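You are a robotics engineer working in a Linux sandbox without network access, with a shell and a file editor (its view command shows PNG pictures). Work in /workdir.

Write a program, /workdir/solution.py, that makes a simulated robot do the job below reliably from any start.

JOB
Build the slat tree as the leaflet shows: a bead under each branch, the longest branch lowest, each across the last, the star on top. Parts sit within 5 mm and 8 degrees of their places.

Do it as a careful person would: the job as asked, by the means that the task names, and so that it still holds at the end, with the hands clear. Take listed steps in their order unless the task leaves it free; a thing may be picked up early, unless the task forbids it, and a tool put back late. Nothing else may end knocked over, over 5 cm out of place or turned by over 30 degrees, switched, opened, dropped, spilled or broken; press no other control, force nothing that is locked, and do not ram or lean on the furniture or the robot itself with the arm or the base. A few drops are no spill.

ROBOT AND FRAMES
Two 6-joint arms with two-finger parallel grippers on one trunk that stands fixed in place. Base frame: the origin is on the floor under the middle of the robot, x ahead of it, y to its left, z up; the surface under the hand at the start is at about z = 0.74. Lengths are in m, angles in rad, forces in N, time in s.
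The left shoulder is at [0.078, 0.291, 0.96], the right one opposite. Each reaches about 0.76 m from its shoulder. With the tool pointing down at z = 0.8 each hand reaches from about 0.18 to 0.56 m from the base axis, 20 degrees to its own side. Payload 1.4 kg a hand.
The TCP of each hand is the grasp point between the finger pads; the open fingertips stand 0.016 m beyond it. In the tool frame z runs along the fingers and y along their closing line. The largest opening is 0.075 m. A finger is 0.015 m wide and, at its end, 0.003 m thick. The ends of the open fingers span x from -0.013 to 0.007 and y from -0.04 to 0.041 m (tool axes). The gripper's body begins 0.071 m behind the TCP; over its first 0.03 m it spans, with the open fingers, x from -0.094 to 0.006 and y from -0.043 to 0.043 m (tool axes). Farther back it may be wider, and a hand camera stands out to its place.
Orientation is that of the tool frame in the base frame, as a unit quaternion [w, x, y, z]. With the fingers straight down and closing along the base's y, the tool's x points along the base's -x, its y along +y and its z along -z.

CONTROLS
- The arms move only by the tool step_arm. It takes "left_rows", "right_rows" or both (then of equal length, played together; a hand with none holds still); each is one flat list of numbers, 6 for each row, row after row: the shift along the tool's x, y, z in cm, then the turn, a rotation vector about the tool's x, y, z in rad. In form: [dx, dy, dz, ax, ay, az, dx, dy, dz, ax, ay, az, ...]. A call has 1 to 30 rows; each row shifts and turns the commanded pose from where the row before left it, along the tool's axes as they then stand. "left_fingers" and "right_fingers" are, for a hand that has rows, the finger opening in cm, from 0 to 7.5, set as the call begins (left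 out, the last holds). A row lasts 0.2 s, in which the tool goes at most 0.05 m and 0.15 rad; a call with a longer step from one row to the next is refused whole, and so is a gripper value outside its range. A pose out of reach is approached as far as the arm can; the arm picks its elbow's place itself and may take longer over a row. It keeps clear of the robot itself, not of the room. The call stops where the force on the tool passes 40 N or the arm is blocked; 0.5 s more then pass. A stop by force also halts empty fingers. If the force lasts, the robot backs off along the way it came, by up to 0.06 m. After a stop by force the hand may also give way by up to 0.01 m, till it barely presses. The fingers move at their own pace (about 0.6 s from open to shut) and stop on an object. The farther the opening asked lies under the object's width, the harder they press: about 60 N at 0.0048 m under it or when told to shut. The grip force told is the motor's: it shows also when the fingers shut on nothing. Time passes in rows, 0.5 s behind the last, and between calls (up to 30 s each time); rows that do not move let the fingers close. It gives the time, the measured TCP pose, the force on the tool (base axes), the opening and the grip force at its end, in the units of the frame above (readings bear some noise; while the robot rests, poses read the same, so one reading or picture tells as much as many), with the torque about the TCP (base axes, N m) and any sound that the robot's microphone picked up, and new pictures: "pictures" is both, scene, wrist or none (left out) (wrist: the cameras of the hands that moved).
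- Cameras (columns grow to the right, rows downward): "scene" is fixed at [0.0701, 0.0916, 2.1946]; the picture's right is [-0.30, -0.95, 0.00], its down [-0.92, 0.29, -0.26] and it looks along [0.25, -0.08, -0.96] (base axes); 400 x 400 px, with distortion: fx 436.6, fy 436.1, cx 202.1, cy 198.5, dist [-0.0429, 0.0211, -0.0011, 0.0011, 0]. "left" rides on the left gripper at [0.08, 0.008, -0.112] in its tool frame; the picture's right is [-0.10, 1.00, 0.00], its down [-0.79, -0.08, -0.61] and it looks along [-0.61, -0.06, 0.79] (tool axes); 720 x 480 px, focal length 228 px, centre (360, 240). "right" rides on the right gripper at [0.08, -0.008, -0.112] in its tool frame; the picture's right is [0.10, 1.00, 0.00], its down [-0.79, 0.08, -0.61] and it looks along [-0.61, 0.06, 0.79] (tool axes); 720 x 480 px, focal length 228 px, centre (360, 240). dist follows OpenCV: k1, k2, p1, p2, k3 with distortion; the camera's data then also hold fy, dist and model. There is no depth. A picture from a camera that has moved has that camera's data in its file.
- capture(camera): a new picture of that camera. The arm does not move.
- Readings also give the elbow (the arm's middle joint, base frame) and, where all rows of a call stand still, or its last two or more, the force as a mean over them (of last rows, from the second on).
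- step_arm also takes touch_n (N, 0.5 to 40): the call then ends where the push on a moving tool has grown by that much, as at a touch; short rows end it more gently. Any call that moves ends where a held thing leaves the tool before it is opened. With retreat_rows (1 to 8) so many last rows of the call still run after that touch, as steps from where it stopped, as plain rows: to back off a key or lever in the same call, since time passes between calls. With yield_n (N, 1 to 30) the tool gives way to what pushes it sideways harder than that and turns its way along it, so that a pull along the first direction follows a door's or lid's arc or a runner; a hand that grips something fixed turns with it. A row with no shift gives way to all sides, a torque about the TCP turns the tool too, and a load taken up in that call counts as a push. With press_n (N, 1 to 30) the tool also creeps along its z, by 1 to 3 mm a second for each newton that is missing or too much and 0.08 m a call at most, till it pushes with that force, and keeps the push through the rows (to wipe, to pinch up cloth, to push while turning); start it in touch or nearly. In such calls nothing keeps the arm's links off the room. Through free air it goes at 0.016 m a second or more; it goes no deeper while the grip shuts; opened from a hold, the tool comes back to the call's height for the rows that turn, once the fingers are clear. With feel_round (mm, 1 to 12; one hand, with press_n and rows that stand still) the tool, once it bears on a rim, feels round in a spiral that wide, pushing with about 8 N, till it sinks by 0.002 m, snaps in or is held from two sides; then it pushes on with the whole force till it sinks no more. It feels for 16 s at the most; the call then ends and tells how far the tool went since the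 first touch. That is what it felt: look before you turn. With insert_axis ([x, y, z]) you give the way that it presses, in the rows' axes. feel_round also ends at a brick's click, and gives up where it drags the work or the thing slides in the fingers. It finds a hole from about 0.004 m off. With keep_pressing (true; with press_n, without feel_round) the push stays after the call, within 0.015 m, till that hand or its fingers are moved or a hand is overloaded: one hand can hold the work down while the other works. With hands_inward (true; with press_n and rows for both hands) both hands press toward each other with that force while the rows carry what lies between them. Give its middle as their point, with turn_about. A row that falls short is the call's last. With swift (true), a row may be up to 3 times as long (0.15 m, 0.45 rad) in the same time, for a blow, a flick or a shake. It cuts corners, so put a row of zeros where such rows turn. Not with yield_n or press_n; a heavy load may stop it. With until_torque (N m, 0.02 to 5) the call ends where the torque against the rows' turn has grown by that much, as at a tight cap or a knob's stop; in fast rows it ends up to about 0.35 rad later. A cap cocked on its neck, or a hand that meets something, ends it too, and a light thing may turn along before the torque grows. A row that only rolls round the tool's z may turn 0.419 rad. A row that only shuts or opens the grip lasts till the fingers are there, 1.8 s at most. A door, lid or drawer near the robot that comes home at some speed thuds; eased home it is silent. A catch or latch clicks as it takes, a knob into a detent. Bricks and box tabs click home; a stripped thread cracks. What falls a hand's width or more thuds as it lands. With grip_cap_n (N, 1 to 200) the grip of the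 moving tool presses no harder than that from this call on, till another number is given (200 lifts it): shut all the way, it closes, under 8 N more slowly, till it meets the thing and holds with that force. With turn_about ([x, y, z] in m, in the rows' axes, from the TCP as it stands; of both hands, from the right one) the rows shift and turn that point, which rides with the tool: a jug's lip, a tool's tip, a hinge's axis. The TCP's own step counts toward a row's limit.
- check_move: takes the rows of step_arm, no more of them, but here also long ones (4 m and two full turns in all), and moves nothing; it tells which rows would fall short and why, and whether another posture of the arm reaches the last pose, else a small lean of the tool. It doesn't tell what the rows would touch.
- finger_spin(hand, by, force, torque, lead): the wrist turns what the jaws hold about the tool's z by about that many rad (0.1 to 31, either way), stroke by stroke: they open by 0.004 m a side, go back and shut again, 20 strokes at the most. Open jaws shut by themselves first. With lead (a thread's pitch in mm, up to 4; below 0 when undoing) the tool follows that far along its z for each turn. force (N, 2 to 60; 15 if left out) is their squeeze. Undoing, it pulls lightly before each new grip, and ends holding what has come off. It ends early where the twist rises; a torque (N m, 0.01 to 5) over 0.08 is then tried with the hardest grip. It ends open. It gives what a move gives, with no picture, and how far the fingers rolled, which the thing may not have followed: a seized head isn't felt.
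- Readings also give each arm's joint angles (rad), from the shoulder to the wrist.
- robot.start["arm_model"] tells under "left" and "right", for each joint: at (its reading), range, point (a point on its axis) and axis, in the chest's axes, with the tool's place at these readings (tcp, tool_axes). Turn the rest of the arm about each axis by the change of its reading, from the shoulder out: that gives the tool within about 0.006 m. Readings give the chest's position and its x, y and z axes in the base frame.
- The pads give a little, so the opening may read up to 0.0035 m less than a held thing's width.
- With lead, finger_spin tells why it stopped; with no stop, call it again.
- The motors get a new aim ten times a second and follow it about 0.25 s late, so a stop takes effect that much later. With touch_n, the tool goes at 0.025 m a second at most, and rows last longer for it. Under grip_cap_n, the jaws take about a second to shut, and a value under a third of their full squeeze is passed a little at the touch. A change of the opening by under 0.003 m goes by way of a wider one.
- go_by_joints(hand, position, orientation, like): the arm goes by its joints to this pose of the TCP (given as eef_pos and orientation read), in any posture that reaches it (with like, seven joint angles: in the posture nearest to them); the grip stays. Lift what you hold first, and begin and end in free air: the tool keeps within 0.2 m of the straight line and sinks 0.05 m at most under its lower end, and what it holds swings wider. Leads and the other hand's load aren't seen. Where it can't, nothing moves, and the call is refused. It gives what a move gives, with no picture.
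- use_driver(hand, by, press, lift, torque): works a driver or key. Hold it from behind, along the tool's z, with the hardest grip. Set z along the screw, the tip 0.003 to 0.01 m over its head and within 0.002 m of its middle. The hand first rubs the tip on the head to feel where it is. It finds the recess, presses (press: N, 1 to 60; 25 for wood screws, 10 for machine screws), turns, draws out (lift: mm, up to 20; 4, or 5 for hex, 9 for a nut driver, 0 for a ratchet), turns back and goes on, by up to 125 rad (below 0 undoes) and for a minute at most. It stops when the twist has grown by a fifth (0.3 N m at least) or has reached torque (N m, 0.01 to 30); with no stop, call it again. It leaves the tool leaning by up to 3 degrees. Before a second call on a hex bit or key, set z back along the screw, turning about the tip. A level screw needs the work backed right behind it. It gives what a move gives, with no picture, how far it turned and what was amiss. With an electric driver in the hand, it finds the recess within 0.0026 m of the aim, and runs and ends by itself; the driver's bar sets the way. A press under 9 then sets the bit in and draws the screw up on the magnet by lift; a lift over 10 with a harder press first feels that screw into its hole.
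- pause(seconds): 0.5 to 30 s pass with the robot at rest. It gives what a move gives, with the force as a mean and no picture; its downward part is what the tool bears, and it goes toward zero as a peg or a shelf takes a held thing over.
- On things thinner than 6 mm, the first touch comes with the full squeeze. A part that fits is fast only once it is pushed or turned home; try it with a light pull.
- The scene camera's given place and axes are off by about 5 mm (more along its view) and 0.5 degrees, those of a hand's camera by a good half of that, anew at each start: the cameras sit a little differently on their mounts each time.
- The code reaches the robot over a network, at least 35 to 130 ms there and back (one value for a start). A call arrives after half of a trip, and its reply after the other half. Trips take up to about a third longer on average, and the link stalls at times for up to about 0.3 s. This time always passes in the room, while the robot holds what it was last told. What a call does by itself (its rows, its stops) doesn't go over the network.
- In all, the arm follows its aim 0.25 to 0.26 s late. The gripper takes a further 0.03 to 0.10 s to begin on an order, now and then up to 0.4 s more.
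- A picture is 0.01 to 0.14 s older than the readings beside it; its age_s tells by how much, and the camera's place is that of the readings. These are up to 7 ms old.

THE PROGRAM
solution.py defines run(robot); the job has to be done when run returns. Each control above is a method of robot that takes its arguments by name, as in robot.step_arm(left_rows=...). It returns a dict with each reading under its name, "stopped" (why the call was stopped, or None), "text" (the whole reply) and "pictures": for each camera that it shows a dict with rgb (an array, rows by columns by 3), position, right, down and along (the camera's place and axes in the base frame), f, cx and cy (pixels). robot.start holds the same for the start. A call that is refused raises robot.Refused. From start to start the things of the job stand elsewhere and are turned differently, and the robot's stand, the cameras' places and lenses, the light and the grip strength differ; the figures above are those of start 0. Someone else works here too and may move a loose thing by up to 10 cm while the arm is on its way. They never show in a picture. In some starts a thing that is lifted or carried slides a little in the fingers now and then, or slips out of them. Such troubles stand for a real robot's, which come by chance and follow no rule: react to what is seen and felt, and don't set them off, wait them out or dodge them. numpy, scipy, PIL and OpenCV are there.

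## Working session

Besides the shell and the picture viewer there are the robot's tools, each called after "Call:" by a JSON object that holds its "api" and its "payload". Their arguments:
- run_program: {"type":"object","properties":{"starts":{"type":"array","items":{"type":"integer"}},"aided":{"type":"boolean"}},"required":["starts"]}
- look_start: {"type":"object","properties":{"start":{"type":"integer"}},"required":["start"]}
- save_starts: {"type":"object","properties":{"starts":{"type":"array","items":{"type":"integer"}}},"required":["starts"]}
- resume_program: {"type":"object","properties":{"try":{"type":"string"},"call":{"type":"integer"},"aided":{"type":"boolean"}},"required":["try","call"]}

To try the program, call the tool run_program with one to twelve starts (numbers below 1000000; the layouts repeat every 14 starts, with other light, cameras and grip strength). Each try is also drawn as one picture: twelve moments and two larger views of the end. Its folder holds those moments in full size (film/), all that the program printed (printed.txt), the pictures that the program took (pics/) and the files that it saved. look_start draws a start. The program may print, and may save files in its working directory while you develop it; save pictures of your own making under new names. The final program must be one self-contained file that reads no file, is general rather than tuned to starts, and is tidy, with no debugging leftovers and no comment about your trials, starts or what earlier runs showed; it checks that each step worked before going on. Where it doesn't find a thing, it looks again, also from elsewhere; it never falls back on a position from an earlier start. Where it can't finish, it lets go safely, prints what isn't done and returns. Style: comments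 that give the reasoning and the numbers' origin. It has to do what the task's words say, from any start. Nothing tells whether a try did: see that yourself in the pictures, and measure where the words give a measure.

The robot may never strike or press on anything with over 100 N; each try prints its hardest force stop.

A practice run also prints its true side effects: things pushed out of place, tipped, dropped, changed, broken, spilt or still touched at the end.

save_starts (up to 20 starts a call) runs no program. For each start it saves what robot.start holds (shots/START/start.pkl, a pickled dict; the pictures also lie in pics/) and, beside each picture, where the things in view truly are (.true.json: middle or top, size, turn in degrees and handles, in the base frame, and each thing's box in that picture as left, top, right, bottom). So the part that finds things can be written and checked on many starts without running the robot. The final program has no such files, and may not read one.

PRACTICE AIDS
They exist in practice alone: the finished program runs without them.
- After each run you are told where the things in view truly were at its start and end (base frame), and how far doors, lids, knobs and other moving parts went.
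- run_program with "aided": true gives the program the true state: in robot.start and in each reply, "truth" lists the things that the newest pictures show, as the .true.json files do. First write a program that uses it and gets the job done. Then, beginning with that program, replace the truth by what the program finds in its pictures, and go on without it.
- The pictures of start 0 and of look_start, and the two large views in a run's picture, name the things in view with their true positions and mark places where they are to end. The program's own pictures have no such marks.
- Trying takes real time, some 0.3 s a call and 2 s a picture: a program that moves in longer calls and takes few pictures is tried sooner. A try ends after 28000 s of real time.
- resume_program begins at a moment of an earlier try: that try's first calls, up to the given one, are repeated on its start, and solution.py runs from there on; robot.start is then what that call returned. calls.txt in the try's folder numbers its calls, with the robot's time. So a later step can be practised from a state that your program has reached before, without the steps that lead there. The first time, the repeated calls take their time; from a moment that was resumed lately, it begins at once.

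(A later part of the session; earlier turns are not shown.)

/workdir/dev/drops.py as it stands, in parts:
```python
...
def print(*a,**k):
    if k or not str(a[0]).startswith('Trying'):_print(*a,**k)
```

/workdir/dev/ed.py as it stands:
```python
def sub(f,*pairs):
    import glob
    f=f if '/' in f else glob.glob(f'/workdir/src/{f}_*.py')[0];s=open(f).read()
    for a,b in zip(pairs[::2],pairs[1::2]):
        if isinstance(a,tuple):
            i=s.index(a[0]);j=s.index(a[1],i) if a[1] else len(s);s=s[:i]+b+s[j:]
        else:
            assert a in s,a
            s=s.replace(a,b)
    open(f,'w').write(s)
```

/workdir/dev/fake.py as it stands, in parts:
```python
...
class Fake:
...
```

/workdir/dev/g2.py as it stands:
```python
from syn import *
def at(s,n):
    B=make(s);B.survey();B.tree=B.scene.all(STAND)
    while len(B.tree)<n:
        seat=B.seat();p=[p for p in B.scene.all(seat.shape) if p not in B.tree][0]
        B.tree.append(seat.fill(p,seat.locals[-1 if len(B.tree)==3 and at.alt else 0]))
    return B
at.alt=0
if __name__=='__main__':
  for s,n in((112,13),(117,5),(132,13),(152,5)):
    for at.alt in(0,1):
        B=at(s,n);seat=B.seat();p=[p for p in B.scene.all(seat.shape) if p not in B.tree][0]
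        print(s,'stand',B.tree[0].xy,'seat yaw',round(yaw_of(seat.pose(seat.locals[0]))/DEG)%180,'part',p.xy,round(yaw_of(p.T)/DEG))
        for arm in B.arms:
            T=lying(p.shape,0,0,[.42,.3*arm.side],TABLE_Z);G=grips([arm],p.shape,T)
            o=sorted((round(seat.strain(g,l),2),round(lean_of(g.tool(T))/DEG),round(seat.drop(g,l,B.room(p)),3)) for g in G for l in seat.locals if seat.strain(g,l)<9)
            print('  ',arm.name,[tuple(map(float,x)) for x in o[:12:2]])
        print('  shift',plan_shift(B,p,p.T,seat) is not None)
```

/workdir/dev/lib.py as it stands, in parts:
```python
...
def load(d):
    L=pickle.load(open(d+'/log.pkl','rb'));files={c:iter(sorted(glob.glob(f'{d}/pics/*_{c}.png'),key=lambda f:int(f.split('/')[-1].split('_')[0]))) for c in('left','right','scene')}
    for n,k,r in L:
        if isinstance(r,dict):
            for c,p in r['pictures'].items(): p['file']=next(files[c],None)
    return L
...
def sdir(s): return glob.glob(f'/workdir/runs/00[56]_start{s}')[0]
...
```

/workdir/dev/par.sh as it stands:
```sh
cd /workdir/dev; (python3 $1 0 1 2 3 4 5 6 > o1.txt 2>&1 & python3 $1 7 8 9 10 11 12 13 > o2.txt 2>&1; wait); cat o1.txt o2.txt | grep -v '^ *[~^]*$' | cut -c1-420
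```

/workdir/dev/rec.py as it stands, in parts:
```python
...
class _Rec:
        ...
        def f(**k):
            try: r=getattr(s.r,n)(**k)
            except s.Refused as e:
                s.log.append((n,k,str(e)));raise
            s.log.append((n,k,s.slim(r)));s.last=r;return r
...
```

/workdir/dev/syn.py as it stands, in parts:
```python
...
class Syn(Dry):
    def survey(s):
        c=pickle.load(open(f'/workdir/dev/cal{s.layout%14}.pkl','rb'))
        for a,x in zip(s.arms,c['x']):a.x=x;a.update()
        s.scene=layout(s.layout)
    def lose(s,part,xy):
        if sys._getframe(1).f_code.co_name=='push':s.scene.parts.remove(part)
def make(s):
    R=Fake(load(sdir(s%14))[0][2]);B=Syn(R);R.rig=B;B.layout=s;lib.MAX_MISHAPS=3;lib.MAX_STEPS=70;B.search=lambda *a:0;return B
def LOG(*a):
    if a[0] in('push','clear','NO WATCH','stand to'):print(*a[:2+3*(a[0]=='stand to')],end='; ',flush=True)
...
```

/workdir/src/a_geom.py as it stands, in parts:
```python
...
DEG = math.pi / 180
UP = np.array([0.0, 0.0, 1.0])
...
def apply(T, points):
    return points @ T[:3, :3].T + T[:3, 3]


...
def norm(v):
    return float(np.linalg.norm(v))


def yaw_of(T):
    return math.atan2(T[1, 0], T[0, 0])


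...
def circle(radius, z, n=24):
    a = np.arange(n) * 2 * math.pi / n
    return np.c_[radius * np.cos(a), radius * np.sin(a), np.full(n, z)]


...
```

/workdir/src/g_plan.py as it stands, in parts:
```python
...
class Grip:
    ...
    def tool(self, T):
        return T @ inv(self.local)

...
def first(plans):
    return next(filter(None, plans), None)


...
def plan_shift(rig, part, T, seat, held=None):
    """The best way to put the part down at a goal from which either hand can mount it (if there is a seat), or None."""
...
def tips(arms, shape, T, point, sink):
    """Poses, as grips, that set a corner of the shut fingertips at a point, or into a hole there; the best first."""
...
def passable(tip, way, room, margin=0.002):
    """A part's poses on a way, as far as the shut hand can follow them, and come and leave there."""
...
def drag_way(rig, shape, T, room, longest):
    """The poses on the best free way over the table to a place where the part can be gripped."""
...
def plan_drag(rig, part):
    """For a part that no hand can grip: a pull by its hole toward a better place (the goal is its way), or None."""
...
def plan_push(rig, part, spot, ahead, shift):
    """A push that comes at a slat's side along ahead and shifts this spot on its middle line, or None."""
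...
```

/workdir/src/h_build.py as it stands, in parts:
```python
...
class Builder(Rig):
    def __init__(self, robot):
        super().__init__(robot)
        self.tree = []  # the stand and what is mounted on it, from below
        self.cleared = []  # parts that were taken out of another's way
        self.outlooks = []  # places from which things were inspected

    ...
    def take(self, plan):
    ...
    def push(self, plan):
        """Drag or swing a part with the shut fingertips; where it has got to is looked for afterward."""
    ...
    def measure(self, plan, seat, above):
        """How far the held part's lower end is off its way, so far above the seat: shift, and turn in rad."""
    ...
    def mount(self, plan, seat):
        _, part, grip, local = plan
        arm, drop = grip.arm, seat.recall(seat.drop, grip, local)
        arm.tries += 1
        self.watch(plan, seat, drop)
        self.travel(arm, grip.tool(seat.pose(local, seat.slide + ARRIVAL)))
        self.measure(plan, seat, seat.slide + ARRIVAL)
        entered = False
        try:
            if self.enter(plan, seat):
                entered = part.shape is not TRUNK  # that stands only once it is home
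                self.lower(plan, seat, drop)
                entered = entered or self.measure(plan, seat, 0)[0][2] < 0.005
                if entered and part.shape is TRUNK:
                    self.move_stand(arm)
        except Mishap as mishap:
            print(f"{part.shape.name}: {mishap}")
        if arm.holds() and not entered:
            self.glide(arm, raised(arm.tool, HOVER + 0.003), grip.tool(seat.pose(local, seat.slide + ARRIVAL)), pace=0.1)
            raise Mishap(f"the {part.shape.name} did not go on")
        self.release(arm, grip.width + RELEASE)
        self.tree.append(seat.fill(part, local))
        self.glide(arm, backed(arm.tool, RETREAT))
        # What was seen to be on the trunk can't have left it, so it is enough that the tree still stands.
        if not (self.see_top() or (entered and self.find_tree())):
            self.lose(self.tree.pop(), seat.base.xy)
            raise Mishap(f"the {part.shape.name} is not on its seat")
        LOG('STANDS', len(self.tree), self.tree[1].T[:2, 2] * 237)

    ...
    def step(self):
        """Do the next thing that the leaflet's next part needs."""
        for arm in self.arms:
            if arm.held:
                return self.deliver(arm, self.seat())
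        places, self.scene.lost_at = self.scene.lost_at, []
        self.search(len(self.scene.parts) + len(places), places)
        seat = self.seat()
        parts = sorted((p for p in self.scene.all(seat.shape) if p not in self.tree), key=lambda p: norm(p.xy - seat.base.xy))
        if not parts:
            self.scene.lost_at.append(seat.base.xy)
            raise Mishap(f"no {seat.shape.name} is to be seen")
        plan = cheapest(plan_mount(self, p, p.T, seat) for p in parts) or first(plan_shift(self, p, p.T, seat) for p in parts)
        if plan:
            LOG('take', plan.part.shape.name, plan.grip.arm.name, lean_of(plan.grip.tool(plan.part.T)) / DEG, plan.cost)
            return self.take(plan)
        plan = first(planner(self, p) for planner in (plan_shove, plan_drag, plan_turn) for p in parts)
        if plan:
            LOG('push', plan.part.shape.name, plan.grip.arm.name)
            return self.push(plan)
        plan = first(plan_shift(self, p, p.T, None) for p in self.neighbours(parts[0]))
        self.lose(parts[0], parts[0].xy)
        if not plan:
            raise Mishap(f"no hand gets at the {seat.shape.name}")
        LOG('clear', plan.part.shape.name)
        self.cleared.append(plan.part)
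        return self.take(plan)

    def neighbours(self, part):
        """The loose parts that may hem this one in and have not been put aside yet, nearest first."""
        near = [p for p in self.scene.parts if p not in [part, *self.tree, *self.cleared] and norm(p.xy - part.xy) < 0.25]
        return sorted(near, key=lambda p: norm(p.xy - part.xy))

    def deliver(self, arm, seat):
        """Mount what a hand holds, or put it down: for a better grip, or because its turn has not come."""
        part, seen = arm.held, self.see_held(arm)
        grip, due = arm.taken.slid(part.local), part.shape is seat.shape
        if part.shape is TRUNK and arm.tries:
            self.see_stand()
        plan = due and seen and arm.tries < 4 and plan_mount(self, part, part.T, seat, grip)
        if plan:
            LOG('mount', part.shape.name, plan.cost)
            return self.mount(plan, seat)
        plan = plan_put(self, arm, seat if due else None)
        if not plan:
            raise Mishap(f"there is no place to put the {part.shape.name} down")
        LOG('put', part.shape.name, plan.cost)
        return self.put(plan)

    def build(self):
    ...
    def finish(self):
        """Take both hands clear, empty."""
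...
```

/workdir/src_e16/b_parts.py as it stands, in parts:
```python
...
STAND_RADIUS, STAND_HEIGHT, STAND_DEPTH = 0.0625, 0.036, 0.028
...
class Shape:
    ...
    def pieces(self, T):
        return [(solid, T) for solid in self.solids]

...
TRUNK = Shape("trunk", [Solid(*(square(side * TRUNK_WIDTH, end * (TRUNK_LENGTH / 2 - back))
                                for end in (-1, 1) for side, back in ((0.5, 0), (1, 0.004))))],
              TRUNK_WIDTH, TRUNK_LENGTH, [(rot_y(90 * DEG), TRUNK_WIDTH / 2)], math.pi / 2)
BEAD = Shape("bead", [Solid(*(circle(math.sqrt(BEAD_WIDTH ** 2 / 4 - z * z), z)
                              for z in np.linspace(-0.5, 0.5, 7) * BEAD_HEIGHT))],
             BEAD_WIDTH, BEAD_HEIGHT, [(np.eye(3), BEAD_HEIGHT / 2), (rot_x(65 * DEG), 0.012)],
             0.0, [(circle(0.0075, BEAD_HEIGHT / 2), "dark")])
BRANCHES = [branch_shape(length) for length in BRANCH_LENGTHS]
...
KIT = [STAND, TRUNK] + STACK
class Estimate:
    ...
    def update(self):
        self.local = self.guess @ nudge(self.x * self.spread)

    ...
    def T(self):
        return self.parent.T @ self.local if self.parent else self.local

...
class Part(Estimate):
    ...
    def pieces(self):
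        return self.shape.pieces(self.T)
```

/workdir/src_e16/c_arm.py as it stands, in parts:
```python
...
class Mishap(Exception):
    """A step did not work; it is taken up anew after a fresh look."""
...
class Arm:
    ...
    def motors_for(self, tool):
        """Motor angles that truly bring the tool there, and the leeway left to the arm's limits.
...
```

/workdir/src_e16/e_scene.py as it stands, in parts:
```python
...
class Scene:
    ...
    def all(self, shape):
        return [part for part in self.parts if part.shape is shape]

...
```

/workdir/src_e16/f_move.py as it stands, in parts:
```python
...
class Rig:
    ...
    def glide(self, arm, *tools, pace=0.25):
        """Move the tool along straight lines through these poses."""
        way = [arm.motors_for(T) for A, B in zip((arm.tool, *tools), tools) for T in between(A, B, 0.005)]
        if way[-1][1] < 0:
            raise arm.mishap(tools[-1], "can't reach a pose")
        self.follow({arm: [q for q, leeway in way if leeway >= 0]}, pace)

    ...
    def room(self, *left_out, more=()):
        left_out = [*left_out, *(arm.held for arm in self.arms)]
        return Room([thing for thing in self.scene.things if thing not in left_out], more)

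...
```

Call:
{"api": "run_program", "payload": {"starts": [12,40,7,21,26], "aided": true}}

```text
start 12: the program ran to its end; ended at 125 s after 55 calls; force stops 0; side effects: none; picture: runs/031_start12/film.png
truly, at the start (base frame, m): log slice stand middle [0.548, 0.033, 0.758], turned -61.0 degrees; square tree trunk middle [0.517, -0.315, 0.749], turned -83.0 degrees; tree bead middle [0.605, -0.376, 0.752], turned 1.0 degrees; tree branch middle [0.495, 0.285, 0.75], turned -90.0 degrees; tree bead middle [0.478, -0.178, 0.748], turned -127.0 degrees; tree branch middle [0.607, 0.325, 0.75], turned -90.0 degrees; tree bead middle [0.391, -0.392, 0.752], turned 174.0 degrees; tree branch middle [0.375, 0.268, 0.75], turned -94.0 degrees; tree bead middle [0.387, -0.103, 0.748], turned 92.0 degrees; tree branch middle [0.388, 0.118, 0.746], turned 157.0 degrees; tree bead middle [0.496, -0.09, 0.748], turned -27.0 degrees; tree branch middle [0.432, 0.008, 0.746], turned -86.0 degrees; tree bead middle [0.387, -0.18, 0.748], turned 28.0 degrees; tree branch middle [0.379, 0.486, 0.746], turned 144.0 degrees; tree bead middle [0.669, -0.101, 0.748], turned 13.0 degrees; tree branch middle [0.551, 0.22, 0.75], turned 169.0 degrees
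truly, at the end (base frame, m): log slice stand middle [0.552, 0.036, 0.758], turned -58.0 degrees; square tree trunk middle [0.553, 0.036, 0.866], turned -58.0 degrees; tree bead middle [0.605, -0.376, 0.752], turned 1.0 degrees; tree branch middle [0.495, 0.285, 0.75], turned -90.0 degrees; tree bead middle [0.478, -0.178, 0.748], turned -127.0 degrees; tree branch middle [0.607, 0.325, 0.75], turned -90.0 degrees; tree bead middle [0.391, -0.392, 0.752], turned 174.0 degrees; tree branch middle [0.375, 0.268, 0.75], turned -94.0 degrees; tree bead middle [0.387, -0.103, 0.748], turned 92.0 degrees; tree branch middle [0.388, 0.118, 0.746], turned 157.0 degrees; tree bead middle [0.496, -0.09, 0.748], turned -27.0 degrees; tree branch middle [0.432, 0.008, 0.746], turned -86.0 degrees; tree bead middle [0.387, -0.18, 0.748], turned 28.0 degrees; tree branch middle [0.379, 0.486, 0.746], turned 144.0 degrees; tree bead middle [0.669, -0.101, 0.748], turned 13.0 degrees; tree branch middle [0.551, 0.22, 0.75], turned 169.0 degrees
Giving up: RuntimeError('short')
Not mounted: bead, 180 mm branch, bead, 158 mm branch, bead, 136 mm branch, bead, 114 mm branch, bead, 92 mm branch, bead, 70 mm branch, bead, 48 mm branch, star

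start 40: the program ran to its end; ended at 214 s after 97 calls; force stops 0; side effects: none; picture: runs/031_start40/film.png
truly, at the start (base frame, m): log slice stand middle [0.548, 0.033, 0.758], turned -61.0 degrees; square tree trunk middle [0.517, -0.315, 0.749], turned -83.0 degrees; tree bead middle [0.605, -0.376, 0.752], turned 1.0 degrees; tree branch middle [0.495, 0.285, 0.75], turned -90.0 degrees; tree bead middle [0.478, -0.178, 0.748], turned -127.0 degrees; tree branch middle [0.607, 0.325, 0.75], turned -90.0 degrees; tree bead middle [0.391, -0.392, 0.752], turned 174.0 degrees; tree branch middle [0.375, 0.268, 0.75], turned -94.0 degrees; tree bead middle [0.387, -0.103, 0.748], turned 92.0 degrees; tree branch middle [0.388, 0.118, 0.746], turned 157.0 degrees; tree bead middle [0.496, -0.09, 0.748], turned -27.0 degrees; tree branch middle [0.432, 0.008, 0.746], turned -86.0 degrees; tree bead middle [0.387, -0.18, 0.748], turned 28.0 degrees; tree branch middle [0.379, 0.486, 0.746], turned 144.0 degrees; tree bead middle [0.669, -0.101, 0.748], turned 13.0 degrees; tree branch middle [0.551, 0.22, 0.75], turned 169.0 degrees
truly, at the end (base frame, m): log slice stand middle [0.55, 0.035, 0.758], turned -55.0 degrees; square tree trunk middle [0.55, 0.036, 0.866], turned -55.0 degrees; tree bead middle [0.605, -0.376, 0.752], turned 1.0 degrees; tree branch middle [0.495, 0.285, 0.75], turned -90.0 degrees; tree bead middle [0.416, -0.12, 0.748], turned -125.0 degrees; tree branch middle [0.607, 0.325, 0.75], turned -90.0 degrees; tree bead middle [0.391, -0.392, 0.752], turned 174.0 degrees; tree branch middle [0.375, 0.268, 0.75], turned -94.0 degrees; tree bead middle [0.387, -0.103, 0.748], turned 92.0 degrees;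 tree branch middle [0.388, 0.118, 0.746], turned 157.0 degrees; tree bead middle [0.496, -0.09, 0.748], turned -27.0 degrees; tree branch middle [0.432, 0.008, 0.746], turned -86.0 degrees; tree bead middle [0.387, -0.18, 0.748], turned 28.0 degrees; tree branch middle [0.379, 0.486, 0.746], turned 144.0 degrees; tree bead middle [0.669, -0.101, 0.748], turned 13.0 degrees; tree branch middle [0.551, 0.22, 0.75], turned 169.0 degrees
Trying again: the trunk did not go on
Giving up: RuntimeError('short')
Not mounted: bead, 180 mm branch, bead, 158 mm branch, bead, 136 mm branch, bead, 114 mm branch, bead, 92 mm branch, bead, 70 mm branch, bead, 48 mm branch, star

start 7: the program ran to its end; ended at 133 s after 58 calls; force stops 0; side effects: none; picture: runs/031_start7/film.png
truly, at the start (base frame, m): log slice stand middle [0.355, 0.065, 0.758], turned 12.0 degrees; square tree trunk middle [0.445, -0.25, 0.749], turned -90.0 degrees; tree bead middle [0.691, -0.275, 0.748], turned -174.0 degrees; tree branch middle [0.397, 0.246, 0.75], turned 47.0 degrees; tree bead middle [0.301, -0.546, 0.748], turned 84.0 degrees; tree branch middle [0.555, 0.259, 0.75], turned 84.0 degrees; tree bead middle [0.405, -0.132, 0.748], turned 177.0 degrees; tree branch middle [0.536, 0.075, 0.746], turned -110.0 degrees; tree bead middle [0.597, -0.09, 0.748], turned 176.0 degrees; tree branch middle [0.497, 0.364, 0.75], turned -92.0 degrees; tree bead middle [0.269, -0.425, 0.748], turned 156.0 degrees; tree branch middle [0.493, 0.232, 0.75], turned -92.0 degrees; tree bead middle [0.266, -0.335, 0.748], turned 35.0 degrees; tree branch middle [0.369, 0.372, 0.75], turned -25.0 degrees; tree bead middle [0.322, -0.115, 0.748], turned 166.0 degrees;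 tree branch middle [0.75, 0.253, 0.746], turned 26.0 degrees
truly, at the end (base frame, m): log slice stand middle [0.354, 0.067, 0.758], turned 8.0 degrees; square tree trunk middle [0.354, 0.067, 0.866], turned 8.0 degrees; tree bead middle [0.691, -0.275, 0.748], turned -174.0 degrees; tree branch middle [0.397, 0.246, 0.75], turned 47.0 degrees; tree bead middle [0.301, -0.546, 0.748], turned 84.0 degrees; tree branch middle [0.555, 0.259, 0.75], turned 84.0 degrees; tree bead middle [0.405, -0.132, 0.748], turned 177.0 degrees; tree branch middle [0.536, 0.075, 0.746], turned -110.0 degrees; tree bead middle [0.597, -0.09, 0.748], turned 176.0 degrees; tree branch middle [0.497, 0.364, 0.75], turned -92.0 degrees; tree bead middle [0.269, -0.425, 0.748], turned 156.0 degrees; tree branch middle [0.493, 0.232, 0.75], turned -92.0 degrees; tree bead middle [0.266, -0.335, 0.748], turned 35.0 degrees; tree branch middle [0.369, 0.372, 0.75], turned -25.0 degrees; tree bead middle [0.322, -0.115, 0.748], turned 166.0 degrees; tree branch middle [0.75, 0.253, 0.746], turned 26.0 degrees
Giving up: RuntimeError('short')
Not mounted: bead, 180 mm branch, bead, 158 mm branch, bead, 136 mm branch, bead, 114 mm branch, bead, 92 mm branch, bead, 70 mm branch, bead, 48 mm branch, star

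start 21: the program ran to its end; ended at 136 s after 57 calls; force stops 0; side effects: none; picture: runs/031_start21/film.png
truly, at the start (base frame, m): log slice stand middle [0.355, 0.065, 0.758], turned 12.0 degrees; square tree trunk middle [0.445, -0.25, 0.749], turned -90.0 degrees; tree bead middle [0.691, -0.275, 0.748], turned -174.0 degrees; tree branch middle [0.397, 0.246, 0.75], turned 47.0 degrees; tree bead middle [0.301, -0.546, 0.748], turned 84.0 degrees; tree branch middle [0.555, 0.259, 0.75], turned 84.0 degrees; tree bead middle [0.405, -0.132, 0.748], turned 177.0 degrees; tree branch middle [0.536, 0.075, 0.746], turned -110.0 degrees; tree bead middle [0.597, -0.09, 0.748], turned 176.0 degrees; tree branch middle [0.497, 0.364, 0.75], turned -92.0 degrees; tree bead middle [0.269, -0.425, 0.748], turned 156.0 degrees; tree branch middle [0.493, 0.232, 0.75], turned -92.0 degrees; tree bead middle [0.266, -0.335, 0.748], turned 35.0 degrees; tree branch middle [0.369, 0.372, 0.75], turned -25.0 degrees; tree bead middle [0.322, -0.115, 0.748], turned 166.0 degrees; tree branch middle [0.75, 0.253, 0.746], turned 26.0 degrees
truly, at the end (base frame, m): log slice stand middle [0.356, 0.067, 0.758], turned 15.0 degrees; square tree trunk middle [0.356, 0.067, 0.866], turned 15.0 degrees; tree bead middle [0.691, -0.275, 0.748], turned -174.0 degrees; tree branch middle [0.397, 0.246, 0.75], turned 47.0 degrees; tree bead middle [0.301, -0.546, 0.748], turned 84.0 degrees; tree branch middle [0.555, 0.259, 0.75], turned 84.0 degrees; tree bead middle [0.405, -0.132, 0.748], turned 177.0 degrees; tree branch middle [0.536, 0.075, 0.746], turned -110.0 degrees; tree bead middle [0.597, -0.09, 0.748], turned 176.0 degrees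; tree branch middle [0.497, 0.364, 0.75], turned -92.0 degrees; tree bead middle [0.269, -0.425, 0.748], turned 156.0 degrees; tree branch middle [0.493, 0.232, 0.75], turned -92.0 degrees; tree bead middle [0.266, -0.335, 0.748], turned 35.0 degrees; tree branch middle [0.369, 0.372, 0.75], turned -25.0 degrees; tree bead middle [0.322, -0.115, 0.748], turned 166.0 degrees; tree branch middle [0.75, 0.253, 0.746], turned 26.0 degrees
Giving up: RuntimeError('short')
Not mounted: bead, 180 mm branch, bead, 158 mm branch, bead, 136 mm branch, bead, 114 mm branch, bead, 92 mm branch, bead, 70 mm branch, bead, 48 mm branch, star

start 26: the program ran to its end; ended at 132 s after 59 calls; force stops 0; side effects: none; picture: runs/031_start26/film.png
truly, at the start (base frame, m): log slice stand middle [0.548, 0.033, 0.758], turned -61.0 degrees; square tree trunk middle [0.517, -0.315, 0.749], turned -83.0 degrees; tree bead middle [0.605, -0.376, 0.752], turned 1.0 degrees; tree branch middle [0.495, 0.285, 0.75], turned -90.0 degrees; tree bead middle [0.478, -0.178, 0.748], turned -127.0 degrees; tree branch middle [0.607, 0.325, 0.75], turned -90.0 degrees; tree bead middle [0.391, -0.392, 0.752], turned 174.0 degrees; tree branch middle [0.375, 0.268, 0.75], turned -94.0 degrees; tree bead middle [0.387, -0.103, 0.748], turned 92.0 degrees; tree branch middle [0.388, 0.118, 0.746], turned 157.0 degrees; tree bead middle [0.496, -0.09, 0.748], turned -27.0 degrees; tree branch middle [0.432, 0.008, 0.746], turned -86.0 degrees; tree bead middle [0.387, -0.18, 0.748], turned 28.0 degrees; tree branch middle [0.379, 0.486, 0.746], turned 144.0 degrees; tree bead middle [0.669, -0.101, 0.748], turned 13.0 degrees; tree branch middle [0.551, 0.22, 0.75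], turned 169.0 degrees
truly, at the end (base frame, m): log slice stand middle [0.55, 0.038, 0.758], turned -58.0 degrees; square tree trunk middle [0.55, 0.038, 0.866], turned -58.0 degrees; tree bead middle [0.605, -0.376, 0.752], turned 1.0 degrees; tree branch middle [0.495, 0.285, 0.75], turned -90.0 degrees; tree bead middle [0.478, -0.178, 0.748], turned -127.0 degrees; tree branch middle [0.607, 0.325, 0.75], turned -90.0 degrees; tree bead middle [0.391, -0.392, 0.752], turned 174.0 degrees; tree branch middle [0.375, 0.268, 0.75], turned -94.0 degrees; tree bead middle [0.387, -0.103, 0.748], turned 92.0 degrees; tree branch middle [0.388, 0.118, 0.746], turned 157.0 degrees; tree bead middle [0.496, -0.09, 0.748], turned -27.0 degrees; tree branch middle [0.432, 0.008, 0.746], turned -86.0 degrees; tree bead middle [0.387, -0.18, 0.748], turned 28.0 degrees; tree bead middle [0.669, -0.101, 0.748], turned 13.0 degrees; tree branch middle [0.551, 0.22, 0.75], turned 169.0 degrees; tree top star middle [0.547, -0.568, 0.771], turned 85.0 degrees
Giving up: RuntimeError('short')
Not mounted: bead, 180 mm branch, bead, 158 mm branch, bead, 136 mm branch, bead, 114 mm branch, bead, 92 mm branch, bead, 70 mm branch, bead, 48 mm branch, star
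```

```bash
cd /workdir/runs; for s in 12 40 7 21 26; do echo == $s; grep -E -B1 -A2 "off -0.012" 031_start$s/log.txt | cut -c1-190 | grep -v "in hand"; grep -E "yaw err|take|STANDS|HEARD" 031_start$s/log.txt | tr '\n' ';'; echo; done
```

```text
== 12
[45 16s] tree stand 0.66/306 d[-0.7  1.3  0.7] tilt 0.1/0 yaw -58.1/-60 z0.758 | trunk 0.94/329 d[-0.1 -1.3  0.5] tilt 0.4/0 yaw 31.6/-58 z0.889
[45 16s] off -0.012 [ 0.33 -2.57  6.38] [ 0.01 -0.44 -0.33] [-5.5 -4.4  5.2]
[49 16s] tree stand 0.62/353 d[-0.4  2.1  1. ] tilt 0.1/0 yaw -58.3/-58 z0.758 | trunk 0.93/327 d[-0.7 -0.1  0.8] tilt 0.2/0 yaw 31.6/-58 z0.869
[49 16s] down -0.004 [ 1.74 -0.44  6.41] [1.8 1.7 0.8] miss [ 0.11 -0.09] lean [ 0.24 -0.19]
[30 15s] yaw err 1.9406;[30 15s] take trunk right 0.0 2.2599;[53 16s] STANDS 2 [-0.4  -0.27];
== 40
[47 15s] tree stand 0.69/292 d[-1.1  1.6  0.7] tilt 0.0/0 yaw -58.0/-61 z0.758 | trunk 0.95/308 d[-1.1  0.2 -1.1] tilt 0.2/0 yaw 31.8/-58 z0.892
[47 15s] off -0.012 [1.   1.28 7.69] [-0.17 -0.03 -0.22] [-0.5 -1.7  5.6]
[51 15s] tree stand 0.70/294 d[-1.3  2.   0.9] tilt 0.0/0 yaw -58.0/-59 z0.758 | trunk 0.92/301 d[-0.9 -0.2 -0.2] tilt 1.3/2 yaw 31.8/-58 z0.873
[51 15s] off -0.028 [-0.04 -1.36  5.42] [-0.58  1.13 -0.19] [ 3.6  3.4 -2.3]
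--
[85 17s] tree stand 0.61/431 d[-0.7  0.7 -0. ] tilt 0.1/0 yaw -54.8/-58 z0.758 | trunk 0.96/324 d[-1.3 -0.8  0. ] tilt 1.0/1 yaw 35.2/-55 z0.89
[85 17s] off -0.012 [0.32 0.07 7.61] [ 0.32 -0.99 -0.01] [-1.7 -0.5  6. ]
[89 18s] tree stand 0.62/525 d[-2.6 -0.6  0.9] tilt 0.2/0 yaw -54.8/-55 z0.758 | trunk 0.91/292 d[-1.  -0.7  0.7] tilt 1.4/1 yaw 35.2/-55 z0.87
[89 18s] down -0.004 [2.45 1.15 7.84] [-3.4 -2.5  3.2] miss [-0.42 -0.15] lean [-0.91 -0.33]
[30 15s] yaw err 1.2765;[30 15s] take trunk right 0.0 2.2729;[61 16s] yaw err 1.9924;[66 17s] take trunk right -15.0 0.9278;[95 18s] STANDS 2 [-0.39 -1.79];
== 7
[47 17s] tree stand 0.66/352 d[-2.9  1.2  0.8] tilt 0.1/0 yaw 8.4/12 z0.758 | trunk 0.86/260 d[-2.6  1.1 -0.3] tilt 0.5/0 yaw 99.2/9 z0.889
[47 17s] off -0.012 [ 0.47 -0.02  5.32] [0.5  0.03 0.77] [ 2.  -1.2  3.4]
[51 17s] tree stand 0.62/459 d[-1.8 -0.4  0.6] tilt 0.2/0 yaw 8.3/8 z0.758 | trunk 0.85/225 d[-0.9 -1.1  0.2] tilt 0.5/0 yaw 98.5/8 z0.866
[51 17s] down -0.004 [0.88 0.16 2.74] [-3.7 -1.9  3. ] miss [-0.37 -0.14] lean [-0.81 -0.31]
[30 16s] yaw err -0.0556;[30 16s] take trunk right -15.0 1.0836;[55 17s] STANDS 2 [-0.77 -0.32];
== 21
[48 17s] tree stand 0.69/321 d[-1.5  0.6  0.6] tilt 0.2/0 yaw 15.4/12 z0.758 | trunk 0.89/226 d[-1.5 -2.   0.9] tilt 0.9/1 yaw 106.2/15 z0.889
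[48 17s] off -0.012 [-0.07 -2.54  6.72] [-0.87 -0.1   0.77] [ 1.4 -3.   7.2]
[52 17s] tree stand 0.63/393 d[-1.9 -1.8  0.6] tilt 0.1/0 yaw 15.4/15 z0.758 | trunk 0.87/199 d[-1.3 -3.1  0.4] tilt 2.2/2 yaw 106.8/16 z0.871
[52 17s] off -0.028 [ 1.14 -1.18  4.43] [-1.53 -1.59  1.34] [-5.4 -2.5  7.1]
[31 16s] yaw err 0.7201;[31 16s] take trunk right -15.0 1.1452;[55 17s] STANDS 2 [-0.24 -0.15];
== 26
[49 16s] tree stand 0.57/302 d[0.2 1.7 0.6] tilt 0.0/0 yaw -57.4/-61 z0.758 | trunk 0.95/318 d[-0.7  0.8  1.2] tilt 1.2/1 yaw 32.6/-57 z0.89
[49 16s] off -0.012 [ 0.54 -0.06  8.16] [ 0.48 -1.16  0.05] [-5.6 -4.5  7.3]
[53 16s] tree stand 0.59/305 d[-0.6  1.2  0.8] tilt 0.0/0 yaw -57.3/-58 z0.758 | trunk 0.93/314 d[-0.3 -0.9  1.8] tilt 0.2/0 yaw 32.3/-58 z0.867
[53 16s] down -0.004 [1.42 0.9  6.09] [ 0.3  0.8 -2.3] miss [0.05 0.06] lean [0.11 0.14]
[30 15s] yaw err 1.5589;[30 15s] take trunk right 0.0 2.2236;[57 16s] STANDS 2 [-0.53 -0.03];
```

```bash
cd /workdir/dev; python3 - <<'E'
from ed import sub
sub('h','''                entered = part.shape is not TRUNK  # that stands only once it is home
''','''                entered = part.shape is not TRUNK  # that stands only once it is two thirds in
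''','self.measure(plan, seat, 0)[0][2] < 0.005','self.measure(plan, seat, 0)[0][2] < STAND_DEPTH / 3')
E
cat > g5.py <<'E'
from syn import *
import traceback
om=Arm.mishap
def mis(a,tool,what):
    print('\nMISHAP',what,tool[:3,3],a.motors_for(tool),[f'{f.name}:{f.lineno}' for f in traceback.extract_stack()[-4:-1]]);return om(a,tool,what)
Arm.mishap=mis
for s in map(int,sys.argv[1:]):
    B=make(s);B.build();print('TREE',len(B.tree))
E
(python3 g5.py 106 >o1.txt 2>&1 & python3 g5.py 144 > o2.txt 2>&1; wait; cat o1.txt o2.txt | cut -c1-400); grep -n "def push" -A22 ../src/h_build.py
```

```text
push 158 mm branch; push 92 mm branch; 
MISHAP can't reach a pose [0.767 0.301 0.755] (array([-0.01 ,  1.444,  0.736,  0.034,  1.778,  1.192]), np.float64(-0.0023741730532630435)) ['push:38', 'push:224', 'glide:183']
Trying again: the left hand can't reach a pose
Trying again: no 92 mm branch is to be seen
Trying again: no 92 mm branch is to be seen
TREE 11
push 136 mm branch; 
MISHAP can't reach a pose [0.774 0.186 0.755] (array([ 0.144,  1.68 ,  0.24 ,  0.313,  1.261, -1.27 ]), np.float64(-0.015220683548433419)) ['push:38', 'push:224', 'glide:183']
Trying again: the left hand can't reach a pose
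Trying again: no 136 mm branch is to be seen
Trying again: no 136 mm branch is to be seen
TREE 7
209:    def push(self, plan):
210-        """Drag or swing a part with the shut fingertips; where it has got to is looked for afterward."""
211-        _, part, tip, way = plan
212-        arm, last = tip.arm, (way[-1] - way[-2])[:3, 3]
213-        self.arrive(arm, [perch(tip.tool(T)) for T in way], SHUT)
214-        self.see_loose(arm, part)
215-        # Aimed 2.5 mm too low, the tip presses with some 4 N. Its play in a hole and the arm's give take 6 mm of the way.
216-        way = [part.T, *way[1:], shifted(way[-1], 0.006 * last / norm(last))]
217-        hover, tools = raised(tip.tool(part.T), HOVER), [raised(tip.tool(T), part.T[2, 3] - T[2, 3] - 0.0025) for T in way]
218-        self.lose(part, way[-1][:2, 3])
219-        try:
220-            self.glide(arm, hover)
221-            self.settle(arm, hover)
222-            self.glide(arm, tools[0], pace=0.1)
223-            LOG('tip down', (arm.tool - tools[0])[:3, 3] * 1e3, arm.now.force)
224-            self.glide(arm, *tools[1:], pace=0.12)
225-            LOG('pulled', (arm.tool - tools[-1])[:3, 3] * 1e3, arm.now.force, 'goal', way[-2][:3, 3] * 1e3, yaw_of(way[-2]) / DEG)
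226-        finally:
227-            self.glide(arm, raised(arm.tool, HOVER), perch(arm.tool))
228-
229-    def watch(self, plan, seat, drop):
230-        """Post the other hand's camera where it sees part and trunk meet, across the carrying hand's view."""
231-        _, part, grip, local = plan
```

```bash
cd /workdir/dev; python3 - <<'E'
from ed import sub
sub('h','self.glide(arm, *tools[1:], pace=0.12)','self.glide(arm, *takewhile(lambda tool: arm.motors_for(tool)[1] >= 0, tools), pace=0.12)')
E
cat > g6.py <<'E'
from g2 import *
B=at(137,3);p=B.scene.all(BRANCHES[0])[0];T=p.T;room=B.room(p)
print(B.scene.fixtures[2].T, [a.shift for a in B.arms],[(q.shape.name,q.xy) for q in B.neighbours(p)],[t[:2,3] for t in B.scene.trays])
H=tips(B.arms,p.shape,T,T[:3,3]+.006*UP,True);print(len(H),sum(bool(passable(h,[T],room,-.001)) for h in H),len(drag_way(B,p.shape,T,room,.6)))
for a in(-.07,-.04,0,.04,.07):
  for sd in(1,-1):
    sp=apply(T,np.array([a,0,0]));print(sp,sd*T[:3,1],plan_push(B,p,sp,sd*T[:3,1],sd*T[:3,1]*.03) is not None)
E
(python3 g6.py >o1.txt 2>&1 & python3 syn.py 106 144 > o2.txt 2>&1; wait; cat o1.txt o2.txt | cut -c1-500)
```

```text
[[ 0.971  0.239  0.     0.809]
 [-0.239  0.971  0.    -0.018]
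 [ 0.     0.     1.     0.74 ]
 [ 0.     0.     0.     1.   ]] [array([ 0.017, -0.003, -0.004]), array([ 0.001,  0.003, -0.002])] [('48 mm branch', array([0.729, 0.273])), ('92 mm branch', array([0.587, 0.219])), ('bead', array([ 0.697, -0.011])), ('136 mm branch', array([0.563, 0.31 ]))] [array([0.525, 0.257]), array([ 0.529, -0.384])]
116 51 0
[0.711 0.216 0.746] [0.979 0.202 0.   ] False
[0.711 0.216 0.746] [-0.979 -0.202 -0.   ] True
[0.717 0.187 0.746] [0.979 0.202 0.   ] False
[0.717 0.187 0.746] [-0.979 -0.202 -0.   ] True
[0.725 0.147 0.746] [0.979 0.202 0.   ] True
[0.725 0.147 0.746] [-0.979 -0.202 -0.   ] True
[0.733 0.108 0.746] [0.979 0.202 0.   ] True
[0.733 0.108 0.746] [-0.979 -0.202 -0.   ] True
[0.739 0.079 0.746] [0.979 0.202 0.   ] True
[0.739 0.079 0.746] [-0.979 -0.202 -0.   ] False
106: push 158 mm branch; push 92 mm branch; push 92 mm branch; TREE 17 45s 
144: push 136 mm branch; TREE 17 25s 
```

```bash
cd /workdir/dev; python3 - <<'E'
from ed import sub
sub('h',("        plan = first(plan_shift(self, p, p.T, None) for p in self.neighbours","    def deliver("),'''        return self.make_room(parts[0])

    def make_room(self, part):
        """For a part that no hand gets at: a fresh look first, then its neighbours are put aside, the nearest first."""
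        near = [p for p in self.scene.parts if p not in [part, *self.tree, *self.cleared] and norm(p.xy - part.xy) < 0.25]
        for other in sorted(near, key=lambda p: norm(p.xy - part.xy)) if part.shape in self.hemmed_in else ():
            plan = plan_shift(self, other, other.T, None)
            if plan:
                LOG('clear', other.shape.name)
                self.cleared.append(other)
                return self.take(plan)
            plan = plan_drag(self, other)
            if plan:
                LOG('push', 'neighbour')
                return self.push(plan)
        self.hemmed_in.add(part.shape)
        self.lose(part, part.xy)
        raise Mishap(f"no hand gets at the {part.shape.name}")

''',
"""        self.cleared = []  # parts that were taken out of another's way
""","""        self.hemmed_in, self.cleared = set(), []  # shapes that no hand got at, and parts put aside for them
""")
E
(python3 syn.py 137 $(seq 153 166) >o1.txt 2>&1 & python3 syn.py $(seq 167 181) > o2.txt 2>&1; wait; cat o1.txt o2.txt | cut -c1-500)
```

```text
137: Trying again: no hand gets at the 180 mm branch
push neighbour; clear 92 mm branch; push neighbour; clear bead; clear 136 mm branch; Trying again: no hand gets at the 180 mm branch
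Trying again: no hand gets at the 180 mm branch
TREE 3 56s [(array([0.725, 0.147, 0.746]), -78), array([ 0.452, -0.112])]
153: push 158 mm branch; TREE 17 29s 
154: push 70 mm branch; TREE 17 40s 
155: push 180 mm branch; push 70 mm branch; TREE 17 30s 
156: push 136 mm branch; push 48 mm branch; TREE 17 25s 
157: stand to [0. 0. 0.] -24.0 2.2846368764415126 0.4038644421166181; push 92 mm branch; TREE 17 26s 
158: NO WATCH; push 158 mm branch; TREE 17 21s 
159: push 158 mm branch; push 70 mm branch; Trying again: no hand gets at the bead
Trying again: no hand gets at the bead
Trying again: no hand gets at the bead
TREE 14 32s [(array([ 0.756, -0.29 ,  0.748]), -97), array([0.463, 0.035])]
160: push 158 mm branch; push 136 mm branch; TREE 17 23s 
161: push 158 mm branch; push 136 mm branch; NO WATCH; push bead; TREE 17 46s 
162: push 136 mm branch; push 70 mm branch; push 48 mm branch; TREE 17 44s 
163: push 158 mm branch; push 114 mm branch; TREE 17 24s 
164: push 136 mm branch; TREE 17 24s 
165: push 180 mm branch; TREE 17 40s 
166: push 158 mm branch; push 48 mm branch; push 48 mm branch; TREE 17 31s 
167: push 180 mm branch; NO WATCH; push 114 mm branch; push 92 mm branch; TREE 17 42s 
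168: TREE 17 29s 
169: TREE 17 28s 
170: Trying again: no hand gets at the 136 mm branch
push neighbour; clear 114 mm branch; push 136 mm branch; TREE 17 40s 
171: TREE 17 32s 
172: TREE 17 27s 
173: push 180 mm branch; push 92 mm branch; push bead; TREE 17 37s 
174: NO WATCH; push 180 mm branch; push 114 mm branch; push 92 mm branch; TREE 17 22s 
175: TREE 17 25s 
176: push 136 mm branch; push 92 mm branch; TREE 17 36s 
177: push 136 mm branch; push 114 mm branch; TREE 17 39s 
178: stand to [0. 0. 0.] -11.999999999999998 inf 0.3241081211113529; push 136 mm branch; TREE 17 26s 
179: push 70 mm branch; TREE 17 20s 
180: push 158 mm branch; TREE 17 22s 
181: stand to [-20.   0.   0.] -11.999999999999998 inf 0.4834229853668669; push 158 mm branch; push 136 mm branch; push 136 mm branch; Trying again: no hand gets at the 136 mm branch
push neighbour; clear bead; Trying again: no hand gets at the 136 mm branch
Trying again: no hand gets at the 136 mm branch
TREE 7 117s [(array([0.709, 0.089, 0.746]), 77), array([0.51 , 0.054])]
```

```bash
cd /workdir/dev; cat > g7.py <<'E'
from g2 import *
def sketch(B,hi=()):
    im=np.full((560,700,3),255,np.uint8);px=lambda P:np.int32(np.c_[350-P[:,1]*560,580-P[:,0]*560])
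    for t in B.scene.things:
        for so,T in t.pieces():cv2.polylines(im,[cv2.convexHull(px(apply(T,so.corners)))],True,(0,0,255) if t in hi else (0,0,0),1)
    for y in(.291,-.291):cv2.circle(im,tuple(map(int,px(np.array([[.078,y]]))[0])),int(.68*560),(0,200,0),1)
    return im
if __name__=='__main__':
  ims=[]
  for s,sh in((137,BRANCHES[0]),(159,BEAD),(181,BRANCHES[2])):
    B=at(s,1);ims.append(sketch(B,B.scene.all(sh)))
  for s in(8,3,7):
    R=Fake(load(sdir(s))[0][2]);B=Dry(R);R.rig=B;B.layout=s;B.survey();ims.append(sketch(B))
  cv2.imwrite('../v1.png',np.vstack([np.hstack(ims[:3]),np.hstack(ims[3:])]))
E
python3 g7.py
```

```text
(no output)
```

View /workdir/v1.png

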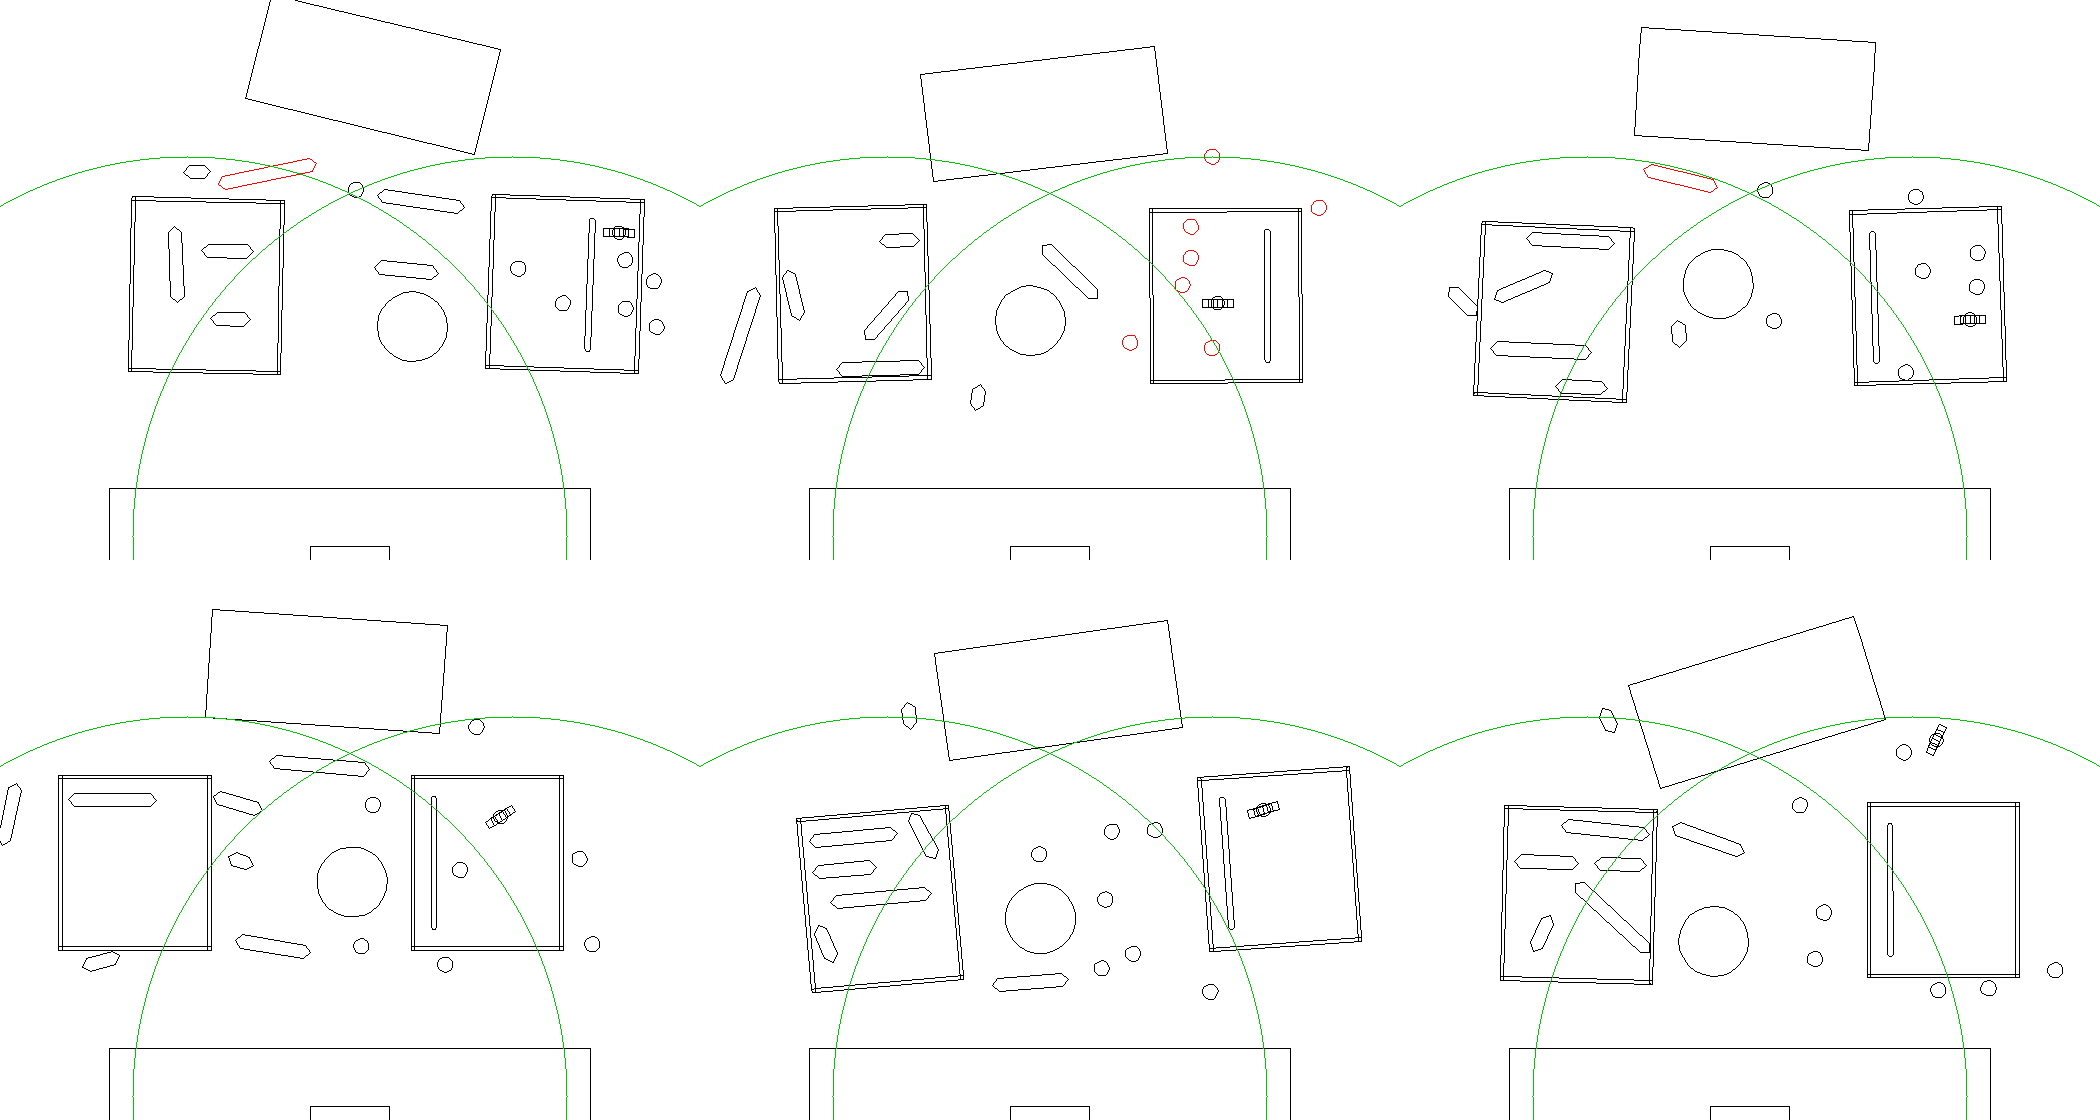

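```bash
cd /workdir/dev; cat > bad.py <<'E'
"""Dry run: real layouts with the shortest-reach calibration on both arms."""
from fake import *
import lib
class Bad(Dry):
    def survey(s):
        super().survey();x=pickle.load(open('/workdir/dev/cal5.pkl','rb'))['x'][1]
        for a in s.arms:a.x=x*float(os.environ.get('K',1));a.update()
    def lose(s,part,xy):
        if sys._getframe(1).f_code.co_name=='push':s.scene.parts.remove(part)
def LOG(*a):
    if a[0] in('push','clear','NO WATCH','stand to'):print(*a[:2+(a[0]=='stand to')],end='; ',flush=True)
lib.LOG=LOG
def make(s):
    R=Fake(load(sdir(s))[0][2]);B=Bad(R);R.rig=B;B.layout=s;lib.MAX_MISHAPS=3;lib.MAX_STEPS=70;B.search=lambda *a:0;return B
if __name__=='__main__':
  for s in map(int,sys.argv[1:]):
    B=make(s);t=time.time();print(s,end=': ');B.build();B.finish();print('TREE',len(B.tree),f'{time.time()-t:.0f}s',[(p.T[:3,3],round(yaw_of(p.T)/DEG)) for p in B.scene.all(KIT[len(B.tree)]) if p not in B.tree]+[a.shift for a in B.arms] if len(B.tree)<17 else '',flush=True)
E
bash par.sh bad.py
```

```text
0: stand to [0. 0. 0.] 24.0; push 114 mm branch; TREE 17 32s 
1: push 158 mm branch; push 92 mm branch; TREE 17 41s 
2: stand to [0. 0. 0.] -12.0; push 136 mm branch; TREE 17 33s 
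3: push 48 mm branch; TREE 17 30s 
4: push 180 mm branch; TREE 17 37s 
5: Trying again: no hand gets at the 158 mm branch
push neighbour; clear 114 mm branch; Trying again: no hand gets at the 158 mm branch
Trying again: no hand gets at the 158 mm branch
TREE 5 80s [(array([0.747, 0.388, 0.746]), 113), array([-0.021,  0.004,  0.001]), array([-0.021, -0.001,  0.001])]
6: push 158 mm branch; NO WATCH; TREE 17 29s 
7: push 158 mm branch; push 48 mm branch; push 48 mm branch; TREE 17 29s 
8: push 180 mm branch; push 158 mm branch; push 92 mm branch; push bead; push bead; TREE 17 51s 
9: stand to [0. 0. 0.] 24.0; push bead; TREE 17 35s 
10: push 180 mm branch; push 92 mm branch; push 48 mm branch; Trying again: no hand gets at the star
Trying again: no hand gets at the star
Trying again: no hand gets at the star
TREE 16 25s [(array([ 0.73 , -0.277,  0.771]), 51), array([-0.021,  0.004,  0.001]), array([-0.021, -0.001,  0.001])]
11: push 92 mm branch; push 48 mm branch; TREE 17 36s 
12: stand to [-20.   0.   0.] 12.0; push 158 mm branch; TREE 17 33s 
13: stand to [0. 0. 0.] 12.000000000000002; Trying again: no hand gets at the bead
Trying again: no hand gets at the bead
Trying again: no hand gets at the bead
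TREE 14 38s [(array([0.619, 0.022, 0.748]), 127), array([-0.021,  0.004,  0.001]), array([-0.021, -0.001,  0.001])]
```

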